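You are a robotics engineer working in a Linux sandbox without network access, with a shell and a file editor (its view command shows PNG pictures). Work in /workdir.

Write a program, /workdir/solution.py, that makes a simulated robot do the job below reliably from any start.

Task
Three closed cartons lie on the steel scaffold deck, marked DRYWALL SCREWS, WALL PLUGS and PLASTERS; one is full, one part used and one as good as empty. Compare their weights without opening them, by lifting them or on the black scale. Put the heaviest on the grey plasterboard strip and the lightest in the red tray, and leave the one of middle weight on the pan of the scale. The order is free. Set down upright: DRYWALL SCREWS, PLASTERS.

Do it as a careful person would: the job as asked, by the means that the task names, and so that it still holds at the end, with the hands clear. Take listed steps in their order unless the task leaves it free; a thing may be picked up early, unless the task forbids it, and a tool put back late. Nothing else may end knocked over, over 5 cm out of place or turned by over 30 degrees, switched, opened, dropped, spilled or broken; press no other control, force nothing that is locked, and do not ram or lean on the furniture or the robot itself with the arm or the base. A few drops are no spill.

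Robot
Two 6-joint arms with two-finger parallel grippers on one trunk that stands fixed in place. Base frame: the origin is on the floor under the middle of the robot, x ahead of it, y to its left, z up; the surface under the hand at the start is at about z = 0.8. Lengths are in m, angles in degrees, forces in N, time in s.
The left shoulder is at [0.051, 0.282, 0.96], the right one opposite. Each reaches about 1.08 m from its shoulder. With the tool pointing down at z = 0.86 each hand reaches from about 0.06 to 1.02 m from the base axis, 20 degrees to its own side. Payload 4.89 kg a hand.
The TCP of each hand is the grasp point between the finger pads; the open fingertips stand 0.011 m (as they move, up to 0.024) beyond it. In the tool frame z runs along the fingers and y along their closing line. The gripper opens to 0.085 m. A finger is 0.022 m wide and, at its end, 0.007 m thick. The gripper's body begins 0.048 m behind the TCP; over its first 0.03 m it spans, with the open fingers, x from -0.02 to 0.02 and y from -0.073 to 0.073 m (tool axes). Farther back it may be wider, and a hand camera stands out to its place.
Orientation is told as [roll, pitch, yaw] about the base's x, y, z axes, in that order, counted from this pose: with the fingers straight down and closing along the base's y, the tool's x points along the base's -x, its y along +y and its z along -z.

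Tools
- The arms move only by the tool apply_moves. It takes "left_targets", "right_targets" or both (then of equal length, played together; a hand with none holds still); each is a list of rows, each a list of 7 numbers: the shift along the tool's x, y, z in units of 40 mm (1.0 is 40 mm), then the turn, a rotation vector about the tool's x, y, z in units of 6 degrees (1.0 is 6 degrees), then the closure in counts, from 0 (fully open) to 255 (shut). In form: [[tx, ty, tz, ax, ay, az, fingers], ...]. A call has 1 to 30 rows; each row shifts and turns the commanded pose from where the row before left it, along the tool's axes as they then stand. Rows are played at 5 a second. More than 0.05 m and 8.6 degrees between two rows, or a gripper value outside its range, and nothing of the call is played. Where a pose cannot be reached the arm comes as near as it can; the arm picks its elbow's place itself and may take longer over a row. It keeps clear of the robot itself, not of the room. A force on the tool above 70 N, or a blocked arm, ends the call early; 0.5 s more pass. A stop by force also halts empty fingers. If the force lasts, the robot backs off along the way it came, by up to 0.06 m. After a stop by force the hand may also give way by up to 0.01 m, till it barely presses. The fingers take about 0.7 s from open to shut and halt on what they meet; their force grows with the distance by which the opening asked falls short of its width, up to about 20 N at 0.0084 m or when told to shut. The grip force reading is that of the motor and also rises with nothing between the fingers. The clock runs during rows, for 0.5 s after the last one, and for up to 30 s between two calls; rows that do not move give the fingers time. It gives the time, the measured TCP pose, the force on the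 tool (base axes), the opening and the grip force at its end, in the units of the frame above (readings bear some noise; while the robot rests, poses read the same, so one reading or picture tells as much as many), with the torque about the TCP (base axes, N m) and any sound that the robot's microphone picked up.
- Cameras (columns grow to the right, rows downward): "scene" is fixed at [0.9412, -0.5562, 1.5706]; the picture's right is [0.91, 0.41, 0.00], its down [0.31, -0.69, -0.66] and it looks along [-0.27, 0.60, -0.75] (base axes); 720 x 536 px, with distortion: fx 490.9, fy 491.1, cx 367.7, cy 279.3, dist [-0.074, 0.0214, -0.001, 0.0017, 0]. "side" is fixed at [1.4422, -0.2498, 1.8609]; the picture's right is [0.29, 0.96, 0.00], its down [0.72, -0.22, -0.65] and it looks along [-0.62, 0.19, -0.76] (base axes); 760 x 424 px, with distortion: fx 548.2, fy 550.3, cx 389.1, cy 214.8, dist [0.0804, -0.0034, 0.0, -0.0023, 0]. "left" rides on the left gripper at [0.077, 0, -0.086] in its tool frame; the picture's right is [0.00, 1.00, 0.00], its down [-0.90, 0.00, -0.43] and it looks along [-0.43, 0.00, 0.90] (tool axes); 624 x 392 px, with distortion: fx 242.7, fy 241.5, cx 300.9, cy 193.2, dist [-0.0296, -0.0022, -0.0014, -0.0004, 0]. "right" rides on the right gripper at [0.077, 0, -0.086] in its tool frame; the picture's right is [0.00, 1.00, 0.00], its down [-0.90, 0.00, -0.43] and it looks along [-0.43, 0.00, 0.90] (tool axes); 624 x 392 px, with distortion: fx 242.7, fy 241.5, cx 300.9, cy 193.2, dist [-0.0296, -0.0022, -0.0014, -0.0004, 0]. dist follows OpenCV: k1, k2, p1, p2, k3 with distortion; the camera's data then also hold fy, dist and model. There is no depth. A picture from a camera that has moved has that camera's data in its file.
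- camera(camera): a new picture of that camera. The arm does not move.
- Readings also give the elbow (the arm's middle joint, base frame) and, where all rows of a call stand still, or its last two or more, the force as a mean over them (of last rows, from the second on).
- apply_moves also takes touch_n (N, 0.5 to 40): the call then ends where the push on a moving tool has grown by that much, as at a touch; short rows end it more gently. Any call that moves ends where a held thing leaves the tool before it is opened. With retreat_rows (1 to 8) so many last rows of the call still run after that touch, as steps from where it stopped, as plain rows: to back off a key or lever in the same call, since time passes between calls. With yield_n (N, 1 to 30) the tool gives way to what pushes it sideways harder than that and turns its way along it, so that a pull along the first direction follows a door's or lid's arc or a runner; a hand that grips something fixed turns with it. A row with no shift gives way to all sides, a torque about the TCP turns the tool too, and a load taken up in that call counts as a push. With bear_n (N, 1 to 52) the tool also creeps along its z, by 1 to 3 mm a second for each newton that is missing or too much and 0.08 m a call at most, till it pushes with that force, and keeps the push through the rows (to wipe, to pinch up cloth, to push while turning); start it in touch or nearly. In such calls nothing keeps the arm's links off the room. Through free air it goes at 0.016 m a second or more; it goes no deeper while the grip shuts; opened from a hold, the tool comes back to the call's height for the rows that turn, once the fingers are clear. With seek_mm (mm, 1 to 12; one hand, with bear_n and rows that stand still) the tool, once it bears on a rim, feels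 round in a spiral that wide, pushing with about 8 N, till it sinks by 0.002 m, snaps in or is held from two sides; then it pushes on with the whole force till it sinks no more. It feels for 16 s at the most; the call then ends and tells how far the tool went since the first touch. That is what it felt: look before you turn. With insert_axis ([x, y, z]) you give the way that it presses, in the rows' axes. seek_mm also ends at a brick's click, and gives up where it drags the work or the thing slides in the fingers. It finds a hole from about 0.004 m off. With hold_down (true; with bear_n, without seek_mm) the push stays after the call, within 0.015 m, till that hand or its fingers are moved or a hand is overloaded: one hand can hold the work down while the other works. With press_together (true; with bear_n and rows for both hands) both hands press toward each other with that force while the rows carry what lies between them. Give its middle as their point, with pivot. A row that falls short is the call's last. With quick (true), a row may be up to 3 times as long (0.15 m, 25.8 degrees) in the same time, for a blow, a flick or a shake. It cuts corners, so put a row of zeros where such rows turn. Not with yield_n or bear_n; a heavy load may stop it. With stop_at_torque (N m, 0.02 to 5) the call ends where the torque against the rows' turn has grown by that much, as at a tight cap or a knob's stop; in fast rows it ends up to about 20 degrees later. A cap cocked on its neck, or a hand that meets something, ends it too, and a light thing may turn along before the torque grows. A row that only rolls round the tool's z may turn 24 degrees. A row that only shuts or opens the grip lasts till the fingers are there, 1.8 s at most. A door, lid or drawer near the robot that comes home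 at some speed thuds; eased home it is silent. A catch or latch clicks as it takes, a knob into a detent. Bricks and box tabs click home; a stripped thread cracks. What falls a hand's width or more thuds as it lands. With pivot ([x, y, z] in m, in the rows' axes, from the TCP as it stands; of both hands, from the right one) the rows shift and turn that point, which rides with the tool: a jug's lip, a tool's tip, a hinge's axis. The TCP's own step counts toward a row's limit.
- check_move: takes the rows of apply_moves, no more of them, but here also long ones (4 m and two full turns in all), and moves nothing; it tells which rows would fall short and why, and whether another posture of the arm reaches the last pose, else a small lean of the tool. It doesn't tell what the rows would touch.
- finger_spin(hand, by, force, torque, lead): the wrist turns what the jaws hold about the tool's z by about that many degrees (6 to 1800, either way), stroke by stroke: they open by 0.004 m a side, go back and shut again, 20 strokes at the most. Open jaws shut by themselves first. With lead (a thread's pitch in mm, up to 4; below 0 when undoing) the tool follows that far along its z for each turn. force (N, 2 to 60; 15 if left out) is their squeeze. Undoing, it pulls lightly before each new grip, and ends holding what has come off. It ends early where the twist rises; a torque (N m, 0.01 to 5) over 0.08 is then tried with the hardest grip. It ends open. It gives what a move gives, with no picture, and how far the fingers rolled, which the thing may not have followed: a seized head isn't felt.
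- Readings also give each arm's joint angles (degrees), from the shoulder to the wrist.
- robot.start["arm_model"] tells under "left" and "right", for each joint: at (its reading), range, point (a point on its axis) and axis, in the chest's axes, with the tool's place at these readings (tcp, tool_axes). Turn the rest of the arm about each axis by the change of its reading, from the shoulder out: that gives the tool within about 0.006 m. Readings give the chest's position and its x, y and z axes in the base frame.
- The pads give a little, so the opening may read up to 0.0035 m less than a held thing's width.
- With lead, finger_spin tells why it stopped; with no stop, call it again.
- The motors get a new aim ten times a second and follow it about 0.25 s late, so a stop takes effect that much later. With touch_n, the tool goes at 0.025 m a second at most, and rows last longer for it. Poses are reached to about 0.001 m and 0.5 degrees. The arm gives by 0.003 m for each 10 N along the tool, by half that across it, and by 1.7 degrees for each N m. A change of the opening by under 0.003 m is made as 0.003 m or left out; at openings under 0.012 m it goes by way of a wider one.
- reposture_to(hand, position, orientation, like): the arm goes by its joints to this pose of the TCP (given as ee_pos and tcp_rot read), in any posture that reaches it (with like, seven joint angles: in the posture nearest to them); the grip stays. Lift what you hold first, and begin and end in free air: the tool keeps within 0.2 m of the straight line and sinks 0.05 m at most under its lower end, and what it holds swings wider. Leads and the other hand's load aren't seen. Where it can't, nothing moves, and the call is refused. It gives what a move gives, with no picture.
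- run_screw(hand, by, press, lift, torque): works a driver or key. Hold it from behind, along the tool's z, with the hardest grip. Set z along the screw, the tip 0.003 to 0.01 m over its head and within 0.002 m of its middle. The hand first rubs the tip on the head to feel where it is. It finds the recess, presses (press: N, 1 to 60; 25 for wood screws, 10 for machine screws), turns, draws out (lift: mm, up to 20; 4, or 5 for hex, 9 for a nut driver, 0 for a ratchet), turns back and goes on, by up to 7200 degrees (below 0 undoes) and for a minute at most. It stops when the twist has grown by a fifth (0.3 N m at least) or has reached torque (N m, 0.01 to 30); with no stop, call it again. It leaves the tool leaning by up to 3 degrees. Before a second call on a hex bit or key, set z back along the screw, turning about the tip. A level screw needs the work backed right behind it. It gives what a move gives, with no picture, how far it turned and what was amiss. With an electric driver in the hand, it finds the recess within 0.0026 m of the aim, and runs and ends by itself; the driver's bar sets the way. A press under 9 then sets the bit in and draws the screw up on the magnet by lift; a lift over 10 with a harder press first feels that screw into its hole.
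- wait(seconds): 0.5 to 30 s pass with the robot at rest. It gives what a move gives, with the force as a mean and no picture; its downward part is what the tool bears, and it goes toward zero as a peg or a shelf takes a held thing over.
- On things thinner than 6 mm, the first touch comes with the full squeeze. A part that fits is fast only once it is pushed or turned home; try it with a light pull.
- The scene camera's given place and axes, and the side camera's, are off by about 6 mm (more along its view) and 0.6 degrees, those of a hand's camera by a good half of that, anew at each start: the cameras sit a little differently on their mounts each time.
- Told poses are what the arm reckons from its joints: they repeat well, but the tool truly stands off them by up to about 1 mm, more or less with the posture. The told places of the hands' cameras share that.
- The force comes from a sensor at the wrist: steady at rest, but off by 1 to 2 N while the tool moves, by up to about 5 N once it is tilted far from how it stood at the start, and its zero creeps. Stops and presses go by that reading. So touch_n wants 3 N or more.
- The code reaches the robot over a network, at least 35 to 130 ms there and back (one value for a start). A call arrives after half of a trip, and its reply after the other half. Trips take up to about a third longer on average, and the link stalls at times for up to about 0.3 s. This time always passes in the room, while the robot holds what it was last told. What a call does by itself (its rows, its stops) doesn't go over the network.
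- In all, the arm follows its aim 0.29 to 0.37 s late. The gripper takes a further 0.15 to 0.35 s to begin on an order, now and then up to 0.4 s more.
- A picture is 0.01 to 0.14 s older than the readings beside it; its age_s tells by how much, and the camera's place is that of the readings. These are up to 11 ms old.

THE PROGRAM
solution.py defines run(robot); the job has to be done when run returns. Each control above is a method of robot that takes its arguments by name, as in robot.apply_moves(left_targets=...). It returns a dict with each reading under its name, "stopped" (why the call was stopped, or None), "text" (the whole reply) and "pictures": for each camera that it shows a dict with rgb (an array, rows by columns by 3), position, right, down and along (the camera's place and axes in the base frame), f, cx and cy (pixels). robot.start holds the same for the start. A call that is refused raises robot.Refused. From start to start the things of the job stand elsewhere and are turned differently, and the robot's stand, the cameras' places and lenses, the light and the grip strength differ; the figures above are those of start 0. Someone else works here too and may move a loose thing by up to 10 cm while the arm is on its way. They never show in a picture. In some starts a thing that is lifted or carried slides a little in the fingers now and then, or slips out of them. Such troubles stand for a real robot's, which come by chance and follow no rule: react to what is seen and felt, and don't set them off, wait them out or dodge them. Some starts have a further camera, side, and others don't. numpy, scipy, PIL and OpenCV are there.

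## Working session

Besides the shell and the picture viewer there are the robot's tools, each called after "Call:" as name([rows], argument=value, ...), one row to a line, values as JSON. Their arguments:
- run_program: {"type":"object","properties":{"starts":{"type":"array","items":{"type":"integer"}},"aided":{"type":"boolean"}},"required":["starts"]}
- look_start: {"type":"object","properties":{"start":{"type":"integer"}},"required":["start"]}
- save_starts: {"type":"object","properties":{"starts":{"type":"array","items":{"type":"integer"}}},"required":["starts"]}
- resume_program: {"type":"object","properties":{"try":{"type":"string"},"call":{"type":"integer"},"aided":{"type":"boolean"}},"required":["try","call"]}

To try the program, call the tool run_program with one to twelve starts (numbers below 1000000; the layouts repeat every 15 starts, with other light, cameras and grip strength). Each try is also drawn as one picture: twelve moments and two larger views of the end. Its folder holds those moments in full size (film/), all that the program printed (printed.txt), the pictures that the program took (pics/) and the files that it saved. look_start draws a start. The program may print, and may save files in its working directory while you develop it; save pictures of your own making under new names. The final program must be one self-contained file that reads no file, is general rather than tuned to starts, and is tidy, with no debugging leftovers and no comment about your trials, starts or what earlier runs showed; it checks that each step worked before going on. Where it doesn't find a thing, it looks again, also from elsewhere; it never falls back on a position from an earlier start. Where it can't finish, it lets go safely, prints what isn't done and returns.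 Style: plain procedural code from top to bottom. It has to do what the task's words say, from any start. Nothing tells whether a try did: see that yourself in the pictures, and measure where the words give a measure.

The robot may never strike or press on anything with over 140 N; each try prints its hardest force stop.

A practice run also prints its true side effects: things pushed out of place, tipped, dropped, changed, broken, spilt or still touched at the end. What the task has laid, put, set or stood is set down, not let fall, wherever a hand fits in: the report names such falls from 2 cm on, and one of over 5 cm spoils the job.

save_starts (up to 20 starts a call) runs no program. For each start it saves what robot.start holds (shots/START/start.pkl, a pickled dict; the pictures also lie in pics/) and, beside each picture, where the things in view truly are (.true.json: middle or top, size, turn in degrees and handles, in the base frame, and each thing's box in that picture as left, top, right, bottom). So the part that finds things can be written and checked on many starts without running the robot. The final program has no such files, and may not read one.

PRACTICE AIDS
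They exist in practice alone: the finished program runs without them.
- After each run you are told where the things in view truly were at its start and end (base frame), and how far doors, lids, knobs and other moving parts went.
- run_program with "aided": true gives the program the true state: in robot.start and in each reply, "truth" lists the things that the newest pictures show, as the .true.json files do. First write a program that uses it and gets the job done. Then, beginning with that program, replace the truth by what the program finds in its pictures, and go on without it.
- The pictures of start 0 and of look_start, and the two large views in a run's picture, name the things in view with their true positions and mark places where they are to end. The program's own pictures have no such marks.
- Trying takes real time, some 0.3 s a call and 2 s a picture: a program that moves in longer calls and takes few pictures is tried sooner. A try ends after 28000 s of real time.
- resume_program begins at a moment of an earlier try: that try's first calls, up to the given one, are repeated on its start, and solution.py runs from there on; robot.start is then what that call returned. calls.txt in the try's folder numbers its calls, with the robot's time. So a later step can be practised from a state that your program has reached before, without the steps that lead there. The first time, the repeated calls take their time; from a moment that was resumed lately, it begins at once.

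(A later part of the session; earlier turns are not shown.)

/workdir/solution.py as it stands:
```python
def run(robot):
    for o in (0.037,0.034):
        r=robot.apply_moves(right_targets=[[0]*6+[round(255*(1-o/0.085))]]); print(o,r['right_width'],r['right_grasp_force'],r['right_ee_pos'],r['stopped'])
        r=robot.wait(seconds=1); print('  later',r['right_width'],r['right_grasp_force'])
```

```bash
cd /workdir; ls; ls dev; cat dev/mk.sh; wc -l dev/main.py; sed -n 1,400p dev/main.py
```

```text
dev
pics
runs
shots
solution.py
start0
a.jpg
aided_v1.py
b.jpg
cap.py
cases.pkl
common.py
m0.jpg
m1.jpg
m2.jpg
main.py
main_v2.py
main_v3.py
main_v4.py
main_v5.py
main_v6.py
mk.sh
mont.py
o0.txt
o1.txt
per.py
rl.py
scen.py
t1.py
t10.py
t11.py
t12.py
t13.py
t14.py
t15.py
t16.py
t17.py
t18.py
t2.py
t3.py
t4.py
t5.py
t6.py
t7.py
t8.py
t9.py
tr.sh
wrap.py
#!/bin/bash
cd /workdir/dev; if [ "$1" = final ]; then cp main.py ../solution.py; else cat main.py wrap.py $2 > ../solution.py; fi; python3 -m py_compile ../solution.py; rm -rf ../__pycache__
1095 dev/main.py
"""Weighs three cartons by lifting them, then sorts them onto the strip, the scale and the tray.

A pose is a 4 x 4 matrix in the base frame. A thing's frame lies at its middle, with x along its length and z up.
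Things are found by matching drawn models of their print or outline to the camera pictures.
"""
from functools import lru_cache
from itertools import product
from types import SimpleNamespace

import cv2
import numpy as np
from scipy.spatial.transform import Rotation
from scipy.special import ndtr

SCREWS, PLUGS, PLASTERS = CARTONS = ('DRYWALL SCREWS', 'WALL PLUGS', 'PLASTERS')
STRIP, SCALE, TRAY = PLACES = ('plasterboard strip', 'scale', 'red tray')  # from heaviest to lightest
SIZE = {SCREWS: np.array([0.13, 0.075, 0.08]), PLUGS: np.array([0.11, 0.075, 0.06]),
        PLASTERS: np.array([0.08, 0.04, 0.06]), STRIP: np.array([0.27, 0.075, 0.016]),
        SCALE: np.array([0.17, 0.22, 0.018]), TRAY: np.array([0.20, 0.15, 0.05])}
DECK = 0.80
CLUTTER_HEIGHT = 0.075  # of the tools that lie about
TRAY_WALL = 0.005
TOLERANCE = {STRIP: (0.055, 0.018), SCALE: (0.025, 0.025), TRAY: (0.05, 0.04)}  # of a carton's middle, along and across
PAN_OFFSET = 0.018  # from the scale's middle to the middle of its pan, away from the display
WORK_MIDDLE, WORK_RADIUS = np.array([0.72, 0.0, DECK]), 0.52

# Colours are (brightness, redness). A carton's print: its ink and the lengths of its three lines of text.
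PAPER, BLACK, GREY, RED, BLUE = (1.0, 0.0), (0.15, 0.0), (0.55, 0.0), (0.45, 0.55), (0.45, -0.45)
PRINT = {SCREWS: (RED, 0.64, 1.68, 0.69), PLUGS: (BLUE, 0.64, 1.15, 0.53), PLASTERS: (BLUE, 0.58, 0.92, 0.55)}
# The printed faces (the top and both long sides), each as its rightward, upward and outward direction.
FACES = np.array([[(1, 0, 0), (0, 1, 0), (0, 0, 1)], [(1, 0, 0), (0, 0, 1), (0, -1, 0)],
                  [(-1, 0, 0), (0, 0, 1), (0, 1, 0)]], float)

SIDE = {'left': 1, 'right': -1}
TOOL_DOWN = np.diag([-1.0, 1.0, -1.0])
FULL_OPENING = 0.085
SHOULDER, ARM_LENGTH = np.array([0.06, 0.42, 0.96]), 0.812  # of the left arm; the right one is its mirror image
GENTLE_SQUEEZE = 0.003  # by how much the jaws are first set narrower than a carton
FIRM_GRIP = 25  # N, for a carton with something in it
OVERLAPS = (0.047, 0.039, 0.031, 0.023, 0.015)  # how far the fingertips may reach down a carton's sides
SLIDE_ALLOWANCE = 0.03  # how far a carried carton may slide down in the fingers without touching anything
LEAST_ROOM = 0.004  # between the gripper and other things
# Stations of the left hand as (x, y, z, yaw). A survey goes on to its later rounds while something is missing.
PARKED = (0.56, 0.46, 1.06, 0)
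SURVEYS = (((0.78, 0.22, 1.12, 0), (0.56, 0.22, 1.15, 0)),
           ((0.45, 0.15, 1.05, 0), (0.62, 0.36, 1.05, -45), (0.84, 0.30, 1.03, -100)),
           ((0.84, 0.18, 1.02, 90), (0.70, 0.18, 1.00, 0), (0.58, 0.18, 1.02, 70), (0.60, 0.42, 1.15, 0)))
DETOUR_COST, AWKWARD_COST = 10, 25  # against about 1 for leaning the gripper by 15 degrees
MOST_JOBS, MOST_DETOURS = 40, 6


# ---------------------------------------------------------------- geometry

def pose_of(rotation=np.eye(3), position=np.zeros(3)):
    pose = np.zeros(np.broadcast_shapes(np.shape(rotation)[:-2], np.shape(position)[:-1]) + (4, 4))
    pose[..., :3, :3], pose[..., :3, 3], pose[..., 3, 3] = rotation, position, 1
    return pose


def turn(axis, degrees):
    return Rotation.from_rotvec(np.multiply.outer(degrees, np.eye(3)['xyz'.index(axis)]), degrees=True).as_matrix()


def headings(step):
    return turn('z', np.arange(0, 360, step))


def shifted(pose, by):
    return pose_of(position=by) @ pose


def placed(pose, points):
    return points @ pose[..., :3, :3].swapaxes(-1, -2) + pose[..., None, :3, 3]


def lattice(*axes):
    return np.stack(np.meshgrid(*axes, indexing='ij'), -1).reshape(-1, len(axes)).astype(float)


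def corners(name):
    return lattice(*[(-0.5, 0.5)] * 3) * SIZE[name]


def half_height(name, pose):
    return np.abs(pose[..., 2, :3]) @ SIZE[name] / 2


def alike(a, b, distance, degrees):
    cosine = (np.sum(a[..., :3, :3] * b[..., :3, :3], axis=(-1, -2)) - 1) / 2
    return (np.linalg.norm(a[..., :3, 3] - b[..., :3, 3], axis=-1) < distance) & (cosine > np.cos(np.radians(degrees)))


def is_tipped(pose):
    return pose[2, 2] < 0.7


def laid_flat(pose):
    """The nearest pose with one face level, and the angle to it."""
    axis = np.abs(pose[2, :3]).argmax()
    back = Rotation.align_vectors([(0, 0, 1)], [pose[:3, axis] * np.sign(pose[2, axis])])[0]
    return pose_of(back.as_matrix() @ pose[:3, :3], pose[:3, 3]), np.degrees(back.magnitude())


def distance_to(name, pose, points):
    """Distance of points from a thing's surface, negative inside it."""
    def to_box(local, size):
        beyond = np.abs(local) - size / 2
        return np.linalg.norm(np.maximum(beyond, 0), axis=-1) + np.minimum(beyond.max(-1), 0)
    local = (points - pose[:3, 3]) @ pose[:3, :3]
    if name != TRAY:
        return to_box(local, SIZE[name])
    hollow = SIZE[TRAY] + (-2 * TRAY_WALL, -2 * TRAY_WALL, 1)
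    return np.maximum(to_box(local, SIZE[TRAY]), -to_box(local - (0, 0, 0.5 + TRAY_WALL), hollow))


def floor_of(place):
    return DECK + (TRAY_WALL if place == TRAY else SIZE[place][2])


def floor_under(things, point):
    for place in PLACES:
        if place in things:
            local = (point - things[place][:3, 3]) @ things[place][:3, :3]
            if np.all(np.abs(local[:2]) < SIZE[place][:2] / 2):
                return floor_of(place)
    return DECK


def gap_under(things, name, pose):
    return pose[2, 3] - half_height(name, pose) - floor_under(things, pose[:3, 3])


def is_vacant(things, name, pose):
    """Whether no other carton is in this place."""
    return all(distance_to(other, things[other], pose[:3, 3]) > 0.005
               for other in CARTONS if other in things and other != name)


def stands_upright(things, name):
    return things[name][2, 2] > 0.999 and abs(gap_under(things, name, things[name])) < 0.005


def finger_length(opening):
    """How far the fingertips stand beyond the TCP."""
    return 0.011 + 0.013 * np.sqrt(max(1 - (opening / FULL_OPENING) ** 2, 0))


# ---------------------------------------------------------------- pictures

def make_view(picture):
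    """A camera's geometry with its white-balanced picture: brightness, redness, and 1 where nothing hides it."""
    rgb = picture['rgb'].astype(np.float32)
    grey = rgb.mean(2)
    rgb /= np.median(rgb[(grey >= np.median(grey)) & (grey <= np.percentile(grey, 90))], axis=0) + 1
    return SimpleNamespace(position=np.array(picture['position'], float), dist=list(picture.get('dist', [0] * 5)),
                           axes=np.array([picture['right'], picture['down'], picture['along']]),
                           fx=picture['f'], fy=picture.get('fy', picture['f']), cx=picture['cx'], cy=picture['cy'],
                           image=np.dstack([rgb.mean(2), rgb[..., 0] - rgb[..., 1:].max(2), np.ones_like(grey)]),
                           blurs={}, trust=1.0)


def project(view, points):
    x, y, depth = np.moveaxis(((points - view.position) @ view.axes.T).astype(np.float32), -1, 0)
    x, y = x / np.maximum(depth, 1e-3), y / np.maximum(depth, 1e-3)
    k1, k2, p1, p2, k3 = map(float, view.dist)
    r2 = np.minimum(x * x + y * y, 3.5)
    gain = 1 + r2 * (k1 + r2 * (k2 + r2 * k3))
    u = view.cx + view.fx * (x * gain + 2 * p1 * x * y + p2 * (r2 + 2 * x * x))
    v = view.cy + view.fy * (y * gain + 2 * p2 * x * y + p1 * (r2 + 2 * y * y))
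    return np.clip(np.stack([u, v], -1), -9999, 9999).astype(np.float32)


def sample(image, pixels):
    return cv2.remap(image, pixels, None, cv2.INTER_LINEAR)


def colours_at(view, points, blur):
    """What the camera sees at rows of points, smoothed over about `blur` metres."""
    pixels = blur * view.fx / np.linalg.norm(points[::5, ::5].mean((0, 1)) - view.position)
    level = round(np.log2(max(pixels ** 2 - 0.6, 0.1)))
    if level not in view.blurs:
        view.blurs[level] = cv2.GaussianBlur(view.image, (0, 0), 2 ** (level / 2))
    return sample(view.blurs[level], project(view, points))


def hide(view, points):
    """Leaves out the part of the picture that the hull of these points covers."""
    points = points[(points - view.position) @ view.axes[2] > 0.01]
    if len(points) > 2:
        outline = cv2.convexHull(project(view, points).astype(np.int32))
        view.image[cv2.fillConvexPoly(np.zeros(view.image.shape[:2], np.uint8), outline, 1) > 0, 2] = 0
        view.blurs.clear()


def hide_gripper(view, tool, opening):
    half, tip = opening / 2, finger_length(opening)
    hide(view, placed(tool, lattice((-0.022, 0.022), (-0.045, 0.045), (-0.09, -0.05))))
    for s in (-1, 1):
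        finger = lattice((-0.013, 0.013), (s * (half - 0.001), s * (half + 0.015)), (tip - 0.045, tip + 0.001))
        knuckle = lattice((-0.02, 0.02), (s * (half - 0.001), s * (half + 0.034)), (tip - 0.06, tip - 0.04))
        root = lattice((-0.02, 0.02), (s * 0.01, s * 0.075), (-0.08,))
        hide(view, placed(tool, finger))
        hide(view, placed(tool, np.vstack([knuckle, root])))


def mount_error(shots):
    """How far a hand camera sits off its told place (tool axes), from the edges of the open finger pads."""
    view, tool = shots[0]
    image = cv2.GaussianBlur(np.mean([np.log(v.image[..., 0] + 0.05) for v, _ in shots], 0), (0, 0), 0.7)
    run = np.linspace(0.1, 0.9, 14)[:, None]
    edges = (((0.011, 0.011), (-0.011, 0.011), (0, 0, -1)), ((-0.011, 0.011), (-0.011, -0.026), (1, 0, 0)),
             ((0.011, 0.011), (0.011, -0.026), (-1, 0, 0)))
    points = np.vstack([np.insert(a + run * np.subtract(b, a), 1, s * 0.0427, axis=1)
                        for s in (-1, 1) for a, b, _ in edges])
    inward = np.repeat([way for _, _, way in edges] * 2, len(run), axis=0)
    on, inside, ahead = (project(view, placed(tool, points + 0.001 * way))
                         for way in (0, inward, np.cross(inward, (0, 1, 0))))
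    across = (ahead - on)[:, ::-1] * np.float32([1, -1]) / np.linalg.norm(ahead - on, axis=1, keepdims=True)
    across *= np.sign(np.sum(across * (inside - on), 1, keepdims=True))
    best = np.zeros(3)
    for step, counts, width in ((0.001, (11, 11, 16), 2), (0.00025, (5, 5, 8), 1)):
        offsets = best + step * lattice(*(range(-n, n + 1) for n in counts))
        pixels = project(view, placed(tool, points - offsets[:, None]))
        contrast = sample(image, pixels - width * across) - sample(image, pixels + width * across)
        best = offsets[np.clip(contrast, -0.6, 0.6).mean(1).argmax()]
    return best


# ---------------------------------------------------------------- models of the things

def drawn_face(axes, middle, size, blur, ground, patches):
    """Sample points of a flat face with their colours. A patch is (left, right, top, bottom, colour, cover)."""
    u, v = lattice(*((np.arange(n) + 0.5) / n for n in (size / blur / (1.5, 1.3)).astype(int))).T
    colours = np.tile(ground, (len(u), 1))
    sharp = size / blur
    for left, right, top, bottom, colour, cover in patches:
        share = ((ndtr((u - left) * sharp[0]) - ndtr((u - right) * sharp[0]))
                 * (ndtr((v - top) * sharp[1]) - ndtr((v - bottom) * sharp[1])))
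        colours += cover * share[:, None] * (colour - colours)
    points = middle + np.outer(u - 0.5, axes[0]) * size[0] + np.outer(0.5 - v, axes[1]) * size[1]
    return SimpleNamespace(points=points, colours=colours.astype(np.float32), blur=blur, middle=middle, out=axes[2],
                           up=axes[1], area=size.prod(), band=middle + 0.352 * size[1] * axes[1], walls=None)


@lru_cache(None)
def faces_of(name, fineness):
    """A carton's printed faces, or a place's outline from above, blurred to a share of the thing's width."""
    if name in PLACES:
        size = SIZE[name][:2] + 0.05
        left, top = 0.025 / size
        patches = [(left, 1 - left, top, 1 - top, {STRIP: PAPER, SCALE: BLACK, TRAY: RED}[name], 1)]
        if name == SCALE:
            patches.append((0.36, 0.64, 0.765, 0.865, GREY, 1))
        face = drawn_face(FACES[0], SIZE[name] * (0, 0, 0.5), size, 0.1 / fineness, GREY, patches)
        if name == TRAY:
            nearest = (np.abs(face.points[:, :2]) - size / 2).argmax(1)
            face.walls = np.eye(3)[nearest] * np.sign(face.points)
            face.colours[:, 0] = 0
        return [face]
    ink, brand, title, note = PRINT[name]
    faces = []
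    for axes in FACES:
        width, height, depth = np.abs(axes) @ SIZE[name]
        aspect = height / width
        fit = min(1, 0.86 / (title * aspect))
        half = fit * title * aspect / 2
        patches = [(0, 1, 0.033, 0.263, ink, 1), (0.08, 0.08 + brand * aspect, 0.08, 0.23, PAPER, 0.42),
                   (0.5 - half, 0.5 + half, 0.43 - 0.108 * fit, 0.43 + 0.108 * fit, BLACK, 0.66),
                   (0.06, 0.06 + note * aspect, 0.578, 0.716, ink, 0.36),
                   (0.06, 0.59, 0.77, 0.95, BLACK, 0.1), (0.693, 0.935, 0.70, 0.89, BLACK, 0.42)]
        printed = 0.98 * np.array([width, height])
        faces.append(drawn_face(axes, axes[2] * depth / 2, printed, SIZE[name][1] / fineness, PAPER, patches))
    return faces


def pixel_area(view, face, pose):
    ray = view.position - placed(pose, face.middle[None])[..., 0, :]
    distance = np.linalg.norm(ray, axis=-1)
    facing = np.sum(ray * (pose[..., :3, :3] @ face.out), -1) / distance
    return np.where(facing > 0.25, facing * face.area * (view.fx / distance) ** 2, 0)


def colours_on(view, face, poses):
    """What the view shows at a face's points for each pose, and which of them are in view."""
    points = placed(poses, face.points)
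    if face.walls is not None:  # the tray's outline is the foot of its near walls and the rim of its far ones
        outward = face.walls @ poses[:, :3, :3].swapaxes(1, 2)
        points[np.sum(outward * (view.position - points), -1) > 0, 2] = DECK
    seen = colours_at(view, points, face.blur)
    return seen[..., :2] * face.colours.any(0), (seen[..., 2:] > 0.9).astype(np.float32)


def normalised(colours, shown):
    count = shown.sum(-2, keepdims=True) + 1e-6
    centred = (colours - (colours * shown).sum(-2, keepdims=True) / count) * shown
    return centred / np.sqrt((centred ** 2).sum((-1, -2), keepdims=True) + 2e-4 * count)


def correlation(view, face, poses):
    """For each pose, how like the face the picture is there, and the share of the face that is in view."""
    likeness, share = [], []
    for first in range(0, len(poses), 2000):
        seen, shown = colours_on(view, face, poses[first:first + 2000])
        likeness.append((normalised(seen, shown) * normalised(face.colours, shown)).sum((1, 2)))
        share.append(shown.mean((1, 2)))
    return np.concatenate(likeness), np.concatenate(share)


def refine(views, name, pose, free, levels):
    """Gauss-Newton fit of a thing's model to the views. `free` picks from three shifts and three turns."""
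    steps = (np.eye(6) * np.repeat([1, 2 / SIZE[name][0]], 3))[list(free)]

    def stepped(by):
        return pose_of(Rotation.from_rotvec(by[..., 3:]).as_matrix() @ pose[:3, :3], pose[:3, 3] + by[..., :3])

    for fineness in levels:
        faces = faces_of(name, fineness)
        for _ in range(10):
            probes = stepped(np.vstack([np.zeros(6), steps, -steps]) * 0.4 * faces[0].blur)
            errors = []
            for view, face in product(views, faces):
                area = pixel_area(view, face, pose)
                if area > 0:
                    seen, shown = colours_on(view, face, probes)
                    seen, drawn = normalised(seen, shown[0]), normalised(face.colours, shown[0])
                    weight = view.trust * np.sqrt(area * shown[0].mean()) * max((seen[0] * drawn).sum(), 0) ** 2
                    errors.append(weight * (seen - drawn).reshape(len(probes), -1))
            if not errors:
                break
            errors = np.hstack(errors)
            slopes = (errors[1:1 + len(steps)] - errors[1 + len(steps):]) / 0.8
            normal = slopes @ slopes.T
            normal += np.eye(len(steps)) * (1e-3 * np.trace(normal) / len(steps) + 1e-9)
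            change = np.clip(-np.linalg.solve(normal, slopes @ errors[0]), -2, 2)
            pose = stepped(change @ steps * faces[0].blur)
            if np.abs(change).max() < 0.03:
                break
    return pose


# ---------------------------------------------------------------- finding the things

def band_points(view, name, near, radius):
    """Points at a carton's height where the view shows a narrow band of its ink."""
    step = SIZE[name][1] / 12
    axis = np.arange(-radius, radius, step)
    grid = (lattice(axis, axis, [DECK + SIZE[name][2]]) + (*near[:2], 0)).reshape(len(axis), len(axis), 3)
    seen = colours_at(view, grid, step / 2)
    tint = (np.sign(PRINT[name][0][1]) * seen[..., 1] / (seen[..., 0] + 0.2) * (seen[..., 2] > 0.5)).astype(np.float32)
    ridge = cv2.morphologyEx(tint, cv2.MORPH_TOPHAT, np.ones((7, 7)))
    keep = (ridge > 0.12) & (tint > 0.12) & (ridge > 0.6 * cv2.dilate(ridge, np.ones((3, 3))))
    return grid[keep][np.argsort(-ridge[keep])[:400]]


def hide_bands(view, name, pose):
    """Leaves the upper part of a carton's print out of the view, so that it is not taken for another's."""
    for face in faces_of(name, 16):
        if (view.position - placed(pose, face.middle[None])[0]) @ pose[:3, :3] @ face.out > 0:
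            hide(view, placed(pose, face.points[(face.points - face.middle) @ face.up > 0]))


def carton_guesses(view, name, near, radius, attitudes):
    """The few poses, with a printed band on such a point, that suit the view best."""
    rays = band_points(view, name, near, radius) - view.position
    scored = []
    for face in faces_of(name, 16):
        turned = pose_of(attitudes)[(attitudes @ face.out)[:, 2] > -0.5]
        bands = turned[:, :3, :3] @ face.band
        heights = DECK + half_height(name, turned) + bands[:, 2] - view.position[2]
        middles = view.position + rays[:, None] * (heights / rays[:, 2:])[..., None] - bands
        poses = pose_of(turned[:, :3, :3], middles).reshape(-1, 4, 4)
        poses = poses[pixel_area(view, face, poses) > 250]
        if len(poses):
            likeness, share = correlation(view, face, poses)
            score = likeness * np.minimum(share / 0.7, 1)
            scored += [(score[k], poses[k]) for k in np.argsort(-score)[:150] if score[k] > 0.5]
    guesses = []
    for _, pose in sorted(scored, key=lambda item: -item[0]):
        if len(guesses) < 4 + len(attitudes) // 36 and not any(alike(pose, other, 0.02, 25) for other in guesses):
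            guesses.append(pose)
    return guesses


def evidence_for(view, name, pose, least_likeness=0.68):
    """How strongly the view shows the carton at this pose; 0 unless one of its faces matches well."""
    evidence, best = 0, 0
    for face in faces_of(name, 32):
        likeness, share = (value[0] for value in correlation(view, face, pose[None]))
        pixels = share * pixel_area(view, face, pose)
        if share > 0.4 and pixels > 200:
            evidence += max(likeness - 0.5, 0) * np.sqrt(pixels)
            best = max(best, likeness)
    return evidence if best > least_likeness else 0


def sighting(things, view, name, guess, height=None):
    """Fits a carton's place and heading to one view, at this height or else resting on what is under it."""
    pose = refine([view], name, guess, (0, 1, 2, 5), (16, 32))
    if sum(pixel_area(view, face, pose) for face in faces_of(name, 32)) > 4000:
        pose = refine([view], name, pose, (0, 1, 2, 5), (64,))
```

```bash
cd /workdir; dev/mk.sh final; sed -n 400,760p dev/main.py
```

```text
        pose = refine([view], name, pose, (0, 1, 2, 5), (64,))
    evidence, ray = evidence_for(view, name, pose), pose[:3, 3] - view.position
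    gap = gap_under(things, name, pose) if height is None else pose[2, 3] - height
    if evidence == 0 or abs(gap) > 0.004 + 0.05 * np.linalg.norm(ray):
        return None
    return SimpleNamespace(pose=shifted(pose, -gap * ray / ray[2]), evidence=evidence, view=view)


def best_supported(sightings, distance=0.03, degrees=30):
    """The sightings, one a view, of the pose with the most evidence; the most trusted of them first."""
    sightings = sorted(filter(None, sightings), key=lambda s: s.evidence * s.view.trust)
    groups = [list({id(s.view): s for s in sightings if alike(s.pose, lead.pose, distance, degrees)}.values())
              for lead in sightings]
    group = max(groups, key=lambda members: sum(s.evidence for s in members), default=[])
    return sorted(group, key=lambda s: -s.evidence * s.view.trust)


def joint_fit(name, sightings):
    """The pose, free in all ways, that suits the views of these sightings together."""
    rays = [s.pose[:3, 3] - s.view.position for s in sightings]
    firmness = [s.evidence * (np.eye(3) - 0.97 * np.outer(ray, ray) / (ray @ ray)) for s, ray in zip(sightings, rays)]
    middle = np.linalg.solve(sum(firmness), sum(firm @ s.pose[:3, 3] for s, firm in zip(sightings, firmness)))
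    attitude = Rotation.from_matrix([s.pose[:3, :3] for s in sightings]).mean([s.evidence ** 2 for s in sightings])
    return refine([s.view for s in sightings], name, pose_of(attitude.as_matrix(), middle), range(6), (16, 32))


def find_fallen(things, views, name, least_likeness):
    """The pose of a carton that may lie any way up or lean on something, or None."""
    attitudes = np.concatenate([headings(10) @ turn(axis, angle) for axis, angle in
                                (('x', 0), ('x', 90), ('x', -90), ('x', 180), ('y', 90), ('y', -90))])
    seen = []
    for view in views:
        for guess in carton_guesses(view, name, WORK_MIDDLE, WORK_RADIUS, attitudes):
            pose = refine([view], name, refine([view], name, guess, (0, 1, 2, 5), (16,)), range(6), (32,))
            evidence = evidence_for(view, name, pose)
            if evidence and -0.04 < gap_under(things, name, pose) < 0.12 and is_vacant(things, name, pose):
                seen.append(SimpleNamespace(pose=pose, evidence=evidence, view=view))
    while seen:
        group = best_supported(seen, 0.04, 40)
        seen = [s for s in seen if not any(s is member for member in group)]
        pose = joint_fit(name, group)
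        if sum(evidence_for(view, name, pose, least_likeness) > 5 for view in views) > 1:
            flat, lean = laid_flat(pose)
            gap = gap_under(things, name, flat)
            return pose if lean > 6 or abs(gap) > 0.012 else shifted(flat, (0, 0, -gap))
    return None


def place_scores(views, name, poses, fineness):
    face, total, weights = faces_of(name, fineness)[0], 0, 1
    for view in views:
        likeness, share = correlation(view, face, poses)
        total, weights = total + likeness * share * (share > 0.3), weights + share
    return total / weights


def find_place(views, name, near, radius):
    """The pose of the strip, scale or tray that suits all views best, and its score."""
    axis = np.arange(-radius, radius, 0.02)
    middles = lattice(axis[np.abs(axis) < 0.34], axis, [DECK + SIZE[name][2] / 2]) + (*near[:2], 0)
    poses = pose_of(turn('z', np.arange(0, 180, 15))[:, None], middles).reshape(-1, 4, 4)
    guesses = []
    for pose in poses[np.argsort(-place_scores(views, name, poses, 6))[:40]]:
        if len(guesses) < 3 and not any(alike(pose, other, 0.05, 40) for other in guesses):
            guesses.append(pose)
    if name == SCALE:
        guesses += [pose @ pose_of(turn('z', 180)) for pose in guesses]
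    fitted = np.array([refine(views, name, pose, (0, 1, 5), (8, 16)) for pose in guesses])
    scores = place_scores(views, name, fitted, 16)
    return fitted[scores.argmax()], scores.max()


# ---------------------------------------------------------------- the arms

def tool_pose(position, angles=(0, 0, 0)):
    return pose_of(Rotation.from_euler('xyz', angles, degrees=True).as_matrix() @ TOOL_DOWN, position)


def angles_of(tool):
    """Roll, pitch and yaw."""
    axes = tool[..., :3, :3] @ TOOL_DOWN
    roll, yaw = np.arctan2(axes[..., 2, 1], axes[..., 2, 2]), np.arctan2(axes[..., 1, 0], axes[..., 0, 0])
    return np.degrees(np.stack([roll, -np.arcsin(np.clip(axes[..., 2, 0], -1, 1)), yaw], -1))


def tool_of(readings, hand):
    return tool_pose(readings[hand + '_ee_pos'], readings[hand + '_tcp_rot'])


def at_height(tool, height):
    return shifted(tool, np.multiply.outer(height - tool[..., 2, 3], (0, 0, 1)))


def wrist_joints(hand, tool):
    """The arm's joints from the hand up to the forearm, measured from the shoulder's axis."""
    wrist = tool[..., :3, 3] - 0.242 * tool[..., :3, 2] - SHOULDER * (1, SIDE[hand], 1)
    swing = SIDE[hand] * np.arcsin(np.minimum(0.133 / np.hypot(wrist[..., 0], wrist[..., 1]), 1))
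    heading = np.arctan2(wrist[..., 1], wrist[..., 0]) + swing
    across = np.stack([-np.sin(heading), np.cos(heading), 0 * heading], -1)
    ahead = np.cross(tool[..., :3, 2], across)
    bend = wrist - 0.1 * ahead / np.linalg.norm(ahead, axis=-1, keepdims=True)
    return wrist, bend, bend + SIDE[hand] * 0.133 * across


def within_reach(hand, tool):
    stretch = np.linalg.norm(wrist_joints(hand, tool)[2], axis=-1)
    return (stretch < ARM_LENGTH) & (np.abs(angles_of(tool)[..., 2]) < 120) & (tool[..., 2, 2] < -0.62)


def path_between(hand, start, end, shares):
    """Poses along the straight way, drawn in toward the shoulder where the arm is too short for it."""
    first, last = (np.r_[tool[:3, 3], angles_of(tool)] for tool in (start, end))
    path = first + np.outer(shares, last - first)
    path = tool_pose(path[:, :3], path[:, 3:])
    for _ in range(3):
        forearm = wrist_joints(hand, path)[2]
        excess = np.maximum(np.linalg.norm(forearm, axis=1, keepdims=True) - ARM_LENGTH - 0.002, 0)
        path = shifted(path, -excess * forearm * (1, 1, 0) / ARM_LENGTH)
    return path


def hide_arm(view, readings, hand):
    tool = tool_of(readings, hand)
    joints = [placed(tool, np.array([(0, 0, -0.04)]))[0],
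              *(np.array(wrist_joints(hand, tool)) + SHOULDER * (1, SIDE[hand], 1)), readings[hand + '_elbow']]
    for ends in zip(joints, joints[1:]):
        hide(view, np.vstack([end + lattice(*[(-0.055, 0.055)] * 3) for end in ends]))


@lru_cache(None)
def gripper_shape(opening):
    """Points on the fingers, and on the rest of the hand with its camera, in the tool's frame."""
    tip = finger_length(max(opening - 0.016, 0))
    profile = ((0, 0), (0.008, 0), (0.014, 0.012), (0.014, 0.03), (0.014, 0.045), (0.032, 0.052))
    fingers = [(x, s * (opening / 2 + out), tip - up)
               for x in np.linspace(-0.012, 0.012, 5) for s in (-1, 1) for out, up in profile]
    body = np.vstack([lattice((-0.02, 0.02), np.linspace(-0.07, 0.07, 7), (-0.048,)),
                      lattice(np.linspace(-0.012, 0.012, 5), (-0.02, 0.02), (-0.043,)),
                      lattice((0.05, 0.075, 0.1), np.linspace(-0.045, 0.045, 4), (-0.07,)),
                      lattice((-0.045, 0.045), (-0.045, 0, 0.045), (-0.1, -0.15, -0.2))])
    return np.array(fingers), body


@lru_cache(None)
def carton_shape(name):
    """Points all over a carton's surface."""
    points = lattice(*(np.linspace(-0.5, 0.5, int(length / 0.017) + 2) for length in SIZE[name]))
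    return points[np.abs(points).max(1) == 0.5] * SIZE[name]


def closure(opening):
    return int(np.clip(round(255 * (1 - opening / FULL_OPENING)), 0, 255))


def move(S, hand, target, step=0.04, touch=None):
    """Moves to a pose, at most `step` a row and easing in and out. True if the hand got there."""
    start, shares = tool_of(S.now, hand), np.linspace(0, 1, 60)
    path = path_between(hand, start, target, shares)
    lengths = np.maximum(np.linalg.norm(np.diff(path[:, :3, 3], axis=0), axis=1) / step,
                         np.abs(np.diff(angles_of(path), axis=0)).sum(1) / 7.5)
    progress = np.r_[0, np.cumsum(lengths + 1e-9)]
    middles = np.arange(int(progress[-1]) + 3) + 0.5
    pace = np.minimum(np.minimum(middles, middles[::-1]) / 2, 1)
    shares = np.interp(progress[-1] * np.cumsum(pace) / pace.sum(), progress, shares)
    path = np.concatenate([start[None], path_between(hand, start, target, np.r_[shares, 1])])
    steps = np.linalg.inv(path[:-1]) @ path[1:]
    turns = Rotation.from_matrix(steps[:, :3, :3]).as_rotvec(degrees=True)
    rows = [[*row, closure(S.opening[hand])] for row in np.c_[steps[:, :3, 3] / 0.04, turns / 6].tolist()]
    guard = {'touch_n': touch} if touch else {}
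    for first in range(0, len(rows), 30):
        S.now = S.robot.apply_moves(**{hand + '_targets': rows[first:first + 30]}, **guard)
        if S.now['stopped']:
            return False
    return bool(alike(tool_of(S.now, hand), path[-1], 0.012, 5))


def move_up(S, hand, by, step=0.04, touch=None):
    return move(S, hand, shifted(tool_of(S.now, hand), (0, 0, by)), step, touch)


def set_jaws(S, hand, opening):
    S.opening[hand] = opening
    S.now = S.robot.apply_moves(**{hand + '_targets': [[0] * 6 + [closure(opening)]]})


def holding(S, hand):
    return S.now[hand + '_grasp_force'] > 2.5 and S.now[hand + '_width'] > S.opening[hand] + 0.0007


def load_on(S, hand):
    S.now = S.robot.wait(seconds=0.8)
    return -S.now[hand + '_mean force'][2]


def room_around(S, name, points):
    """For each row of points, its least distance from all things but the named one."""
    rooms = [distance_to(other, pose, points).min(-1) for other, pose in S.things.items() if other != name]
    return np.min(rooms + [np.ones(points.shape[:-2])], 0)


def depth_in_span(S, points):
    """How far points lie inside the bare part of the deck, between the middles of the things first seen on it."""
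    return np.array([cv2.pointPolygonTest(S.span, (x, y), True) for x, y, _ in points])


def clear_height(S, hand, start, target, job):
    """The least height of the TCP at which the hand, and the job's carton even if it slides, clear all on the way."""
    path = at_height(path_between(hand, start, target, np.linspace(0, 1, 30)), 0)
    swept = placed(path, np.vstack(gripper_shape(job.width if job else FULL_OPENING)))
    ground, margin = DECK + CLUTTER_HEIGHT, 0.03
    if job:
        cartons, margin = path @ np.linalg.inv(job.grasp), 0.012
        swept = np.hstack([swept, placed(cartons, carton_shape(job.name)) - (0, 0, SLIDE_ALLOWANCE)])
        if depth_in_span(S, cartons[:, :3, 3]).min() > -0.05:
            ground = DECK
    heights = ground - swept[..., 2]
    for other, pose in S.things.items():
        if not (job and job.name == other):
            over = distance_to(other, pose, swept * (1, 1, 0) + (0, 0, pose[2, 3])) < margin
            heights[over] = np.maximum(heights[over], pose[2, 3] + half_height(other, pose) - swept[over, 2])
    return heights.max() + margin


def lowest_route(S, job, start, target):
    """The way, straight or round one corner, on which the job's carton is carried lowest, as (cost, stops)."""
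    def cost(stops):
        return sum((np.linalg.norm(b[:2, 3] - a[:2, 3]) + 0.1) * (clear_height(S, job.hand, a, b, job) - target[2, 3])
                   for a, b in zip([start, *stops], stops))
    aside = np.cross(target[:3, 3] - start[:3, 3], (0, 0, 1))
    routes = [[target]]
    for pose, by in product(path_between(job.hand, start, target, (0.2, 0.45, 0.7)), np.linspace(-0.12, 0.12, 7)):
        corner = at_height(shifted(pose, by * aside / (np.linalg.norm(aside) + 1e-9)), target[2, 3])
        if np.linalg.norm(aside) > 0.1 and depth_in_span(S, [corner[:3, 3]])[0] > 0.02:
            routes.append([corner, target])
    return min(((cost(stops), stops) for stops in routes), key=lambda route: route[0])


def travel(S, hand, target):
    """Rises clear of everything on the way and goes to the target, or to above it. True if the hand got there."""
    for stop in lowest_route(S, S.held, tool_of(S.now, hand), target)[1] if S.held else [target]:
        start = tool_of(S.now, hand)
        height = clear_height(S, hand, start, stop, S.held)
        if start[2, 3] < height - 0.005 and not move(S, hand, at_height(start, height), 0.025):
            return False
        if not move(S, hand, at_height(stop, max(height, stop[2, 3])), 0.025 if S.held else 0.045):
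            return False
    return True


def go_to_station(S, hand, station):
    x, y, z, yaw = station
    target = tool_pose((x, SIDE[hand] * y, z), (0, 0, SIDE[hand] * yaw))
    if not (alike(tool_of(S.now, hand), target, 0.01, 5) or travel(S, hand, target)):
        raise RuntimeError(f'the {hand} arm was stopped on its way')


# ---------------------------------------------------------------- looking

def take_pictures(S, cameras):
    return [(camera, S.robot.camera(camera=camera)['pictures'][camera], S.now) for camera in cameras]


def views_of(S, pictures):
    """Views with the cameras' places corrected, and with the robot and its load left out."""
    views = []
    for camera, picture, readings in pictures:
        view = make_view(picture)
        view.camera = camera
        if camera in SIDE:
            view.position += tool_of(readings, camera)[:3, :3] @ S.mounts[camera]
            hide_gripper(view, tool_of(readings, camera), readings[camera + '_width'])
        else:
            view.position += S.mounts.get(camera, 0)
            view.trust = 0.3
            for hand in SIDE:
                hide_arm(view, readings, hand)
        if S.held:
            carton = tool_of(readings, S.held.hand) @ np.linalg.inv(S.held.grasp)
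            hide(view, placed(carton, 1.15 * carton_shape(S.held.name)))
        views.append(view)
    return views


def find_upright(S, views, name, near, radius, known):
    """The sightings of an upright carton near a point, the most trusted first."""
    seen = [sighting(S.things, view, name, guess) for view in views
            for guess in [known, *carton_guesses(view, name, near, radius, headings(10))] if guess is not None]
    return best_supported(s for s in seen if s and is_vacant(S.things, name, s.pose))


def update_cartons(S, views, least_likeness):
    """Finds all cartons anew. The first time, they also show how far the fixed cameras are off their told places."""
    doubtful = S.unsettled | {name for name in CARTONS if name in S.things and not stands_upright(S.things, name)}
    earlier = {name: S.things.pop(name) for name in CARTONS if name in S.things}
    offsets = {}
    for name in CARTONS:
        seen = [] if name in doubtful else find_upright(S, views, name, WORK_MIDDLE, WORK_RADIUS, earlier.get(name))
        if len(seen) > 1:
            S.things[name] = seen[0].pose
            for other in seen[1:]:
                offsets.setdefault(other.view.camera, []).append(seen[0].pose[:3, 3] - other.pose[:3, 3])
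    S.mounts.update({camera: np.mean(found, 0) for camera, found in offsets.items() if camera not in S.mounts})
    for name in sorted(CARTONS, key=lambda name: name not in S.things):
        pose = S.things[name] if name in S.things else find_fallen(S.things, views, name, least_likeness)
        if pose is not None:
            S.things[name] = pose
            for view in views:
                hide_bands(view, name, pose)


def new_places(S, views, names, least_gain=0.05, least_shift=0.015):
    """The poses of those of the places that were not known yet or have clearly been moved."""
    for view, name in product(views, CARTONS):
        if name in S.things and not (S.held and S.held.name == name):
            hide(view, placed(S.things[name], 1.1 * corners(name)))
    found = {}
    for name in names:
        known = S.things.get(name)
        if known is None:
            pose, score = find_place(views, name, WORK_MIDDLE, WORK_RADIUS)
            is_new = score > 0.4
        else:
            pose, score = find_place(views, name, known[:3, 3], 0.13)
            is_new = (score > max(place_scores(views, name, known[None], 16)[0] + least_gain, 0.25)
                      and not alike(pose @ pose_of(headings(180)), known, least_shift, 600 * least_shift).any())
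        if is_new:
            found[name] = pose
    return found


def survey(S):
    """Looks over the deck with all cameras, and from further places while something is missing."""
    pictures = []
    for stations in SURVEYS:
        for station, hand in product(stations, sorted(SIDE, key=lambda h: h != S.last_hand)):
            S.opening[hand] = FULL_OPENING
            go_to_station(S, hand, station)
            pictures += take_pictures(S, [hand])
        pictures += take_pictures(S, S.fixed_cameras)
        for hand in set(SIDE) - set(S.mounts):
            own = [(hand, S.robot.start['pictures'][hand], S.robot.start)] + [p for p in pictures if p[0] == hand]
            S.mounts[hand] = mount_error([(make_view(picture), tool_of(readings, hand)) for _, picture, readings in own
                                          if readings[hand + '_width'] > FULL_OPENING - 0.001])
        update_cartons(S, views_of(S, pictures), 0.735 if stations is SURVEYS[-1] else 0.78)
        S.things.update(new_places(S, views_of(S, pictures), PLACES))
        if len(S.things) == len(SIZE):
            break


def look_closely(S, hand, name):
    """Measures a carton and its neighbours with the hand's camera. False if an upright carton is not there."""
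    view = views_of(S, take_pictures(S, [hand]))[0]
    for other in CARTONS:
        known = S.things.get(other)
        if other == name and stands_upright(S.things, name):
            seen = find_upright(S, [view], name, known[:3, 3], 0.16, known)
            if not seen:
                return False
            S.things[name] = seen[0].pose
        elif known is not None:
            seen = sighting(S.things, view, other, known, known[2, 3])
```

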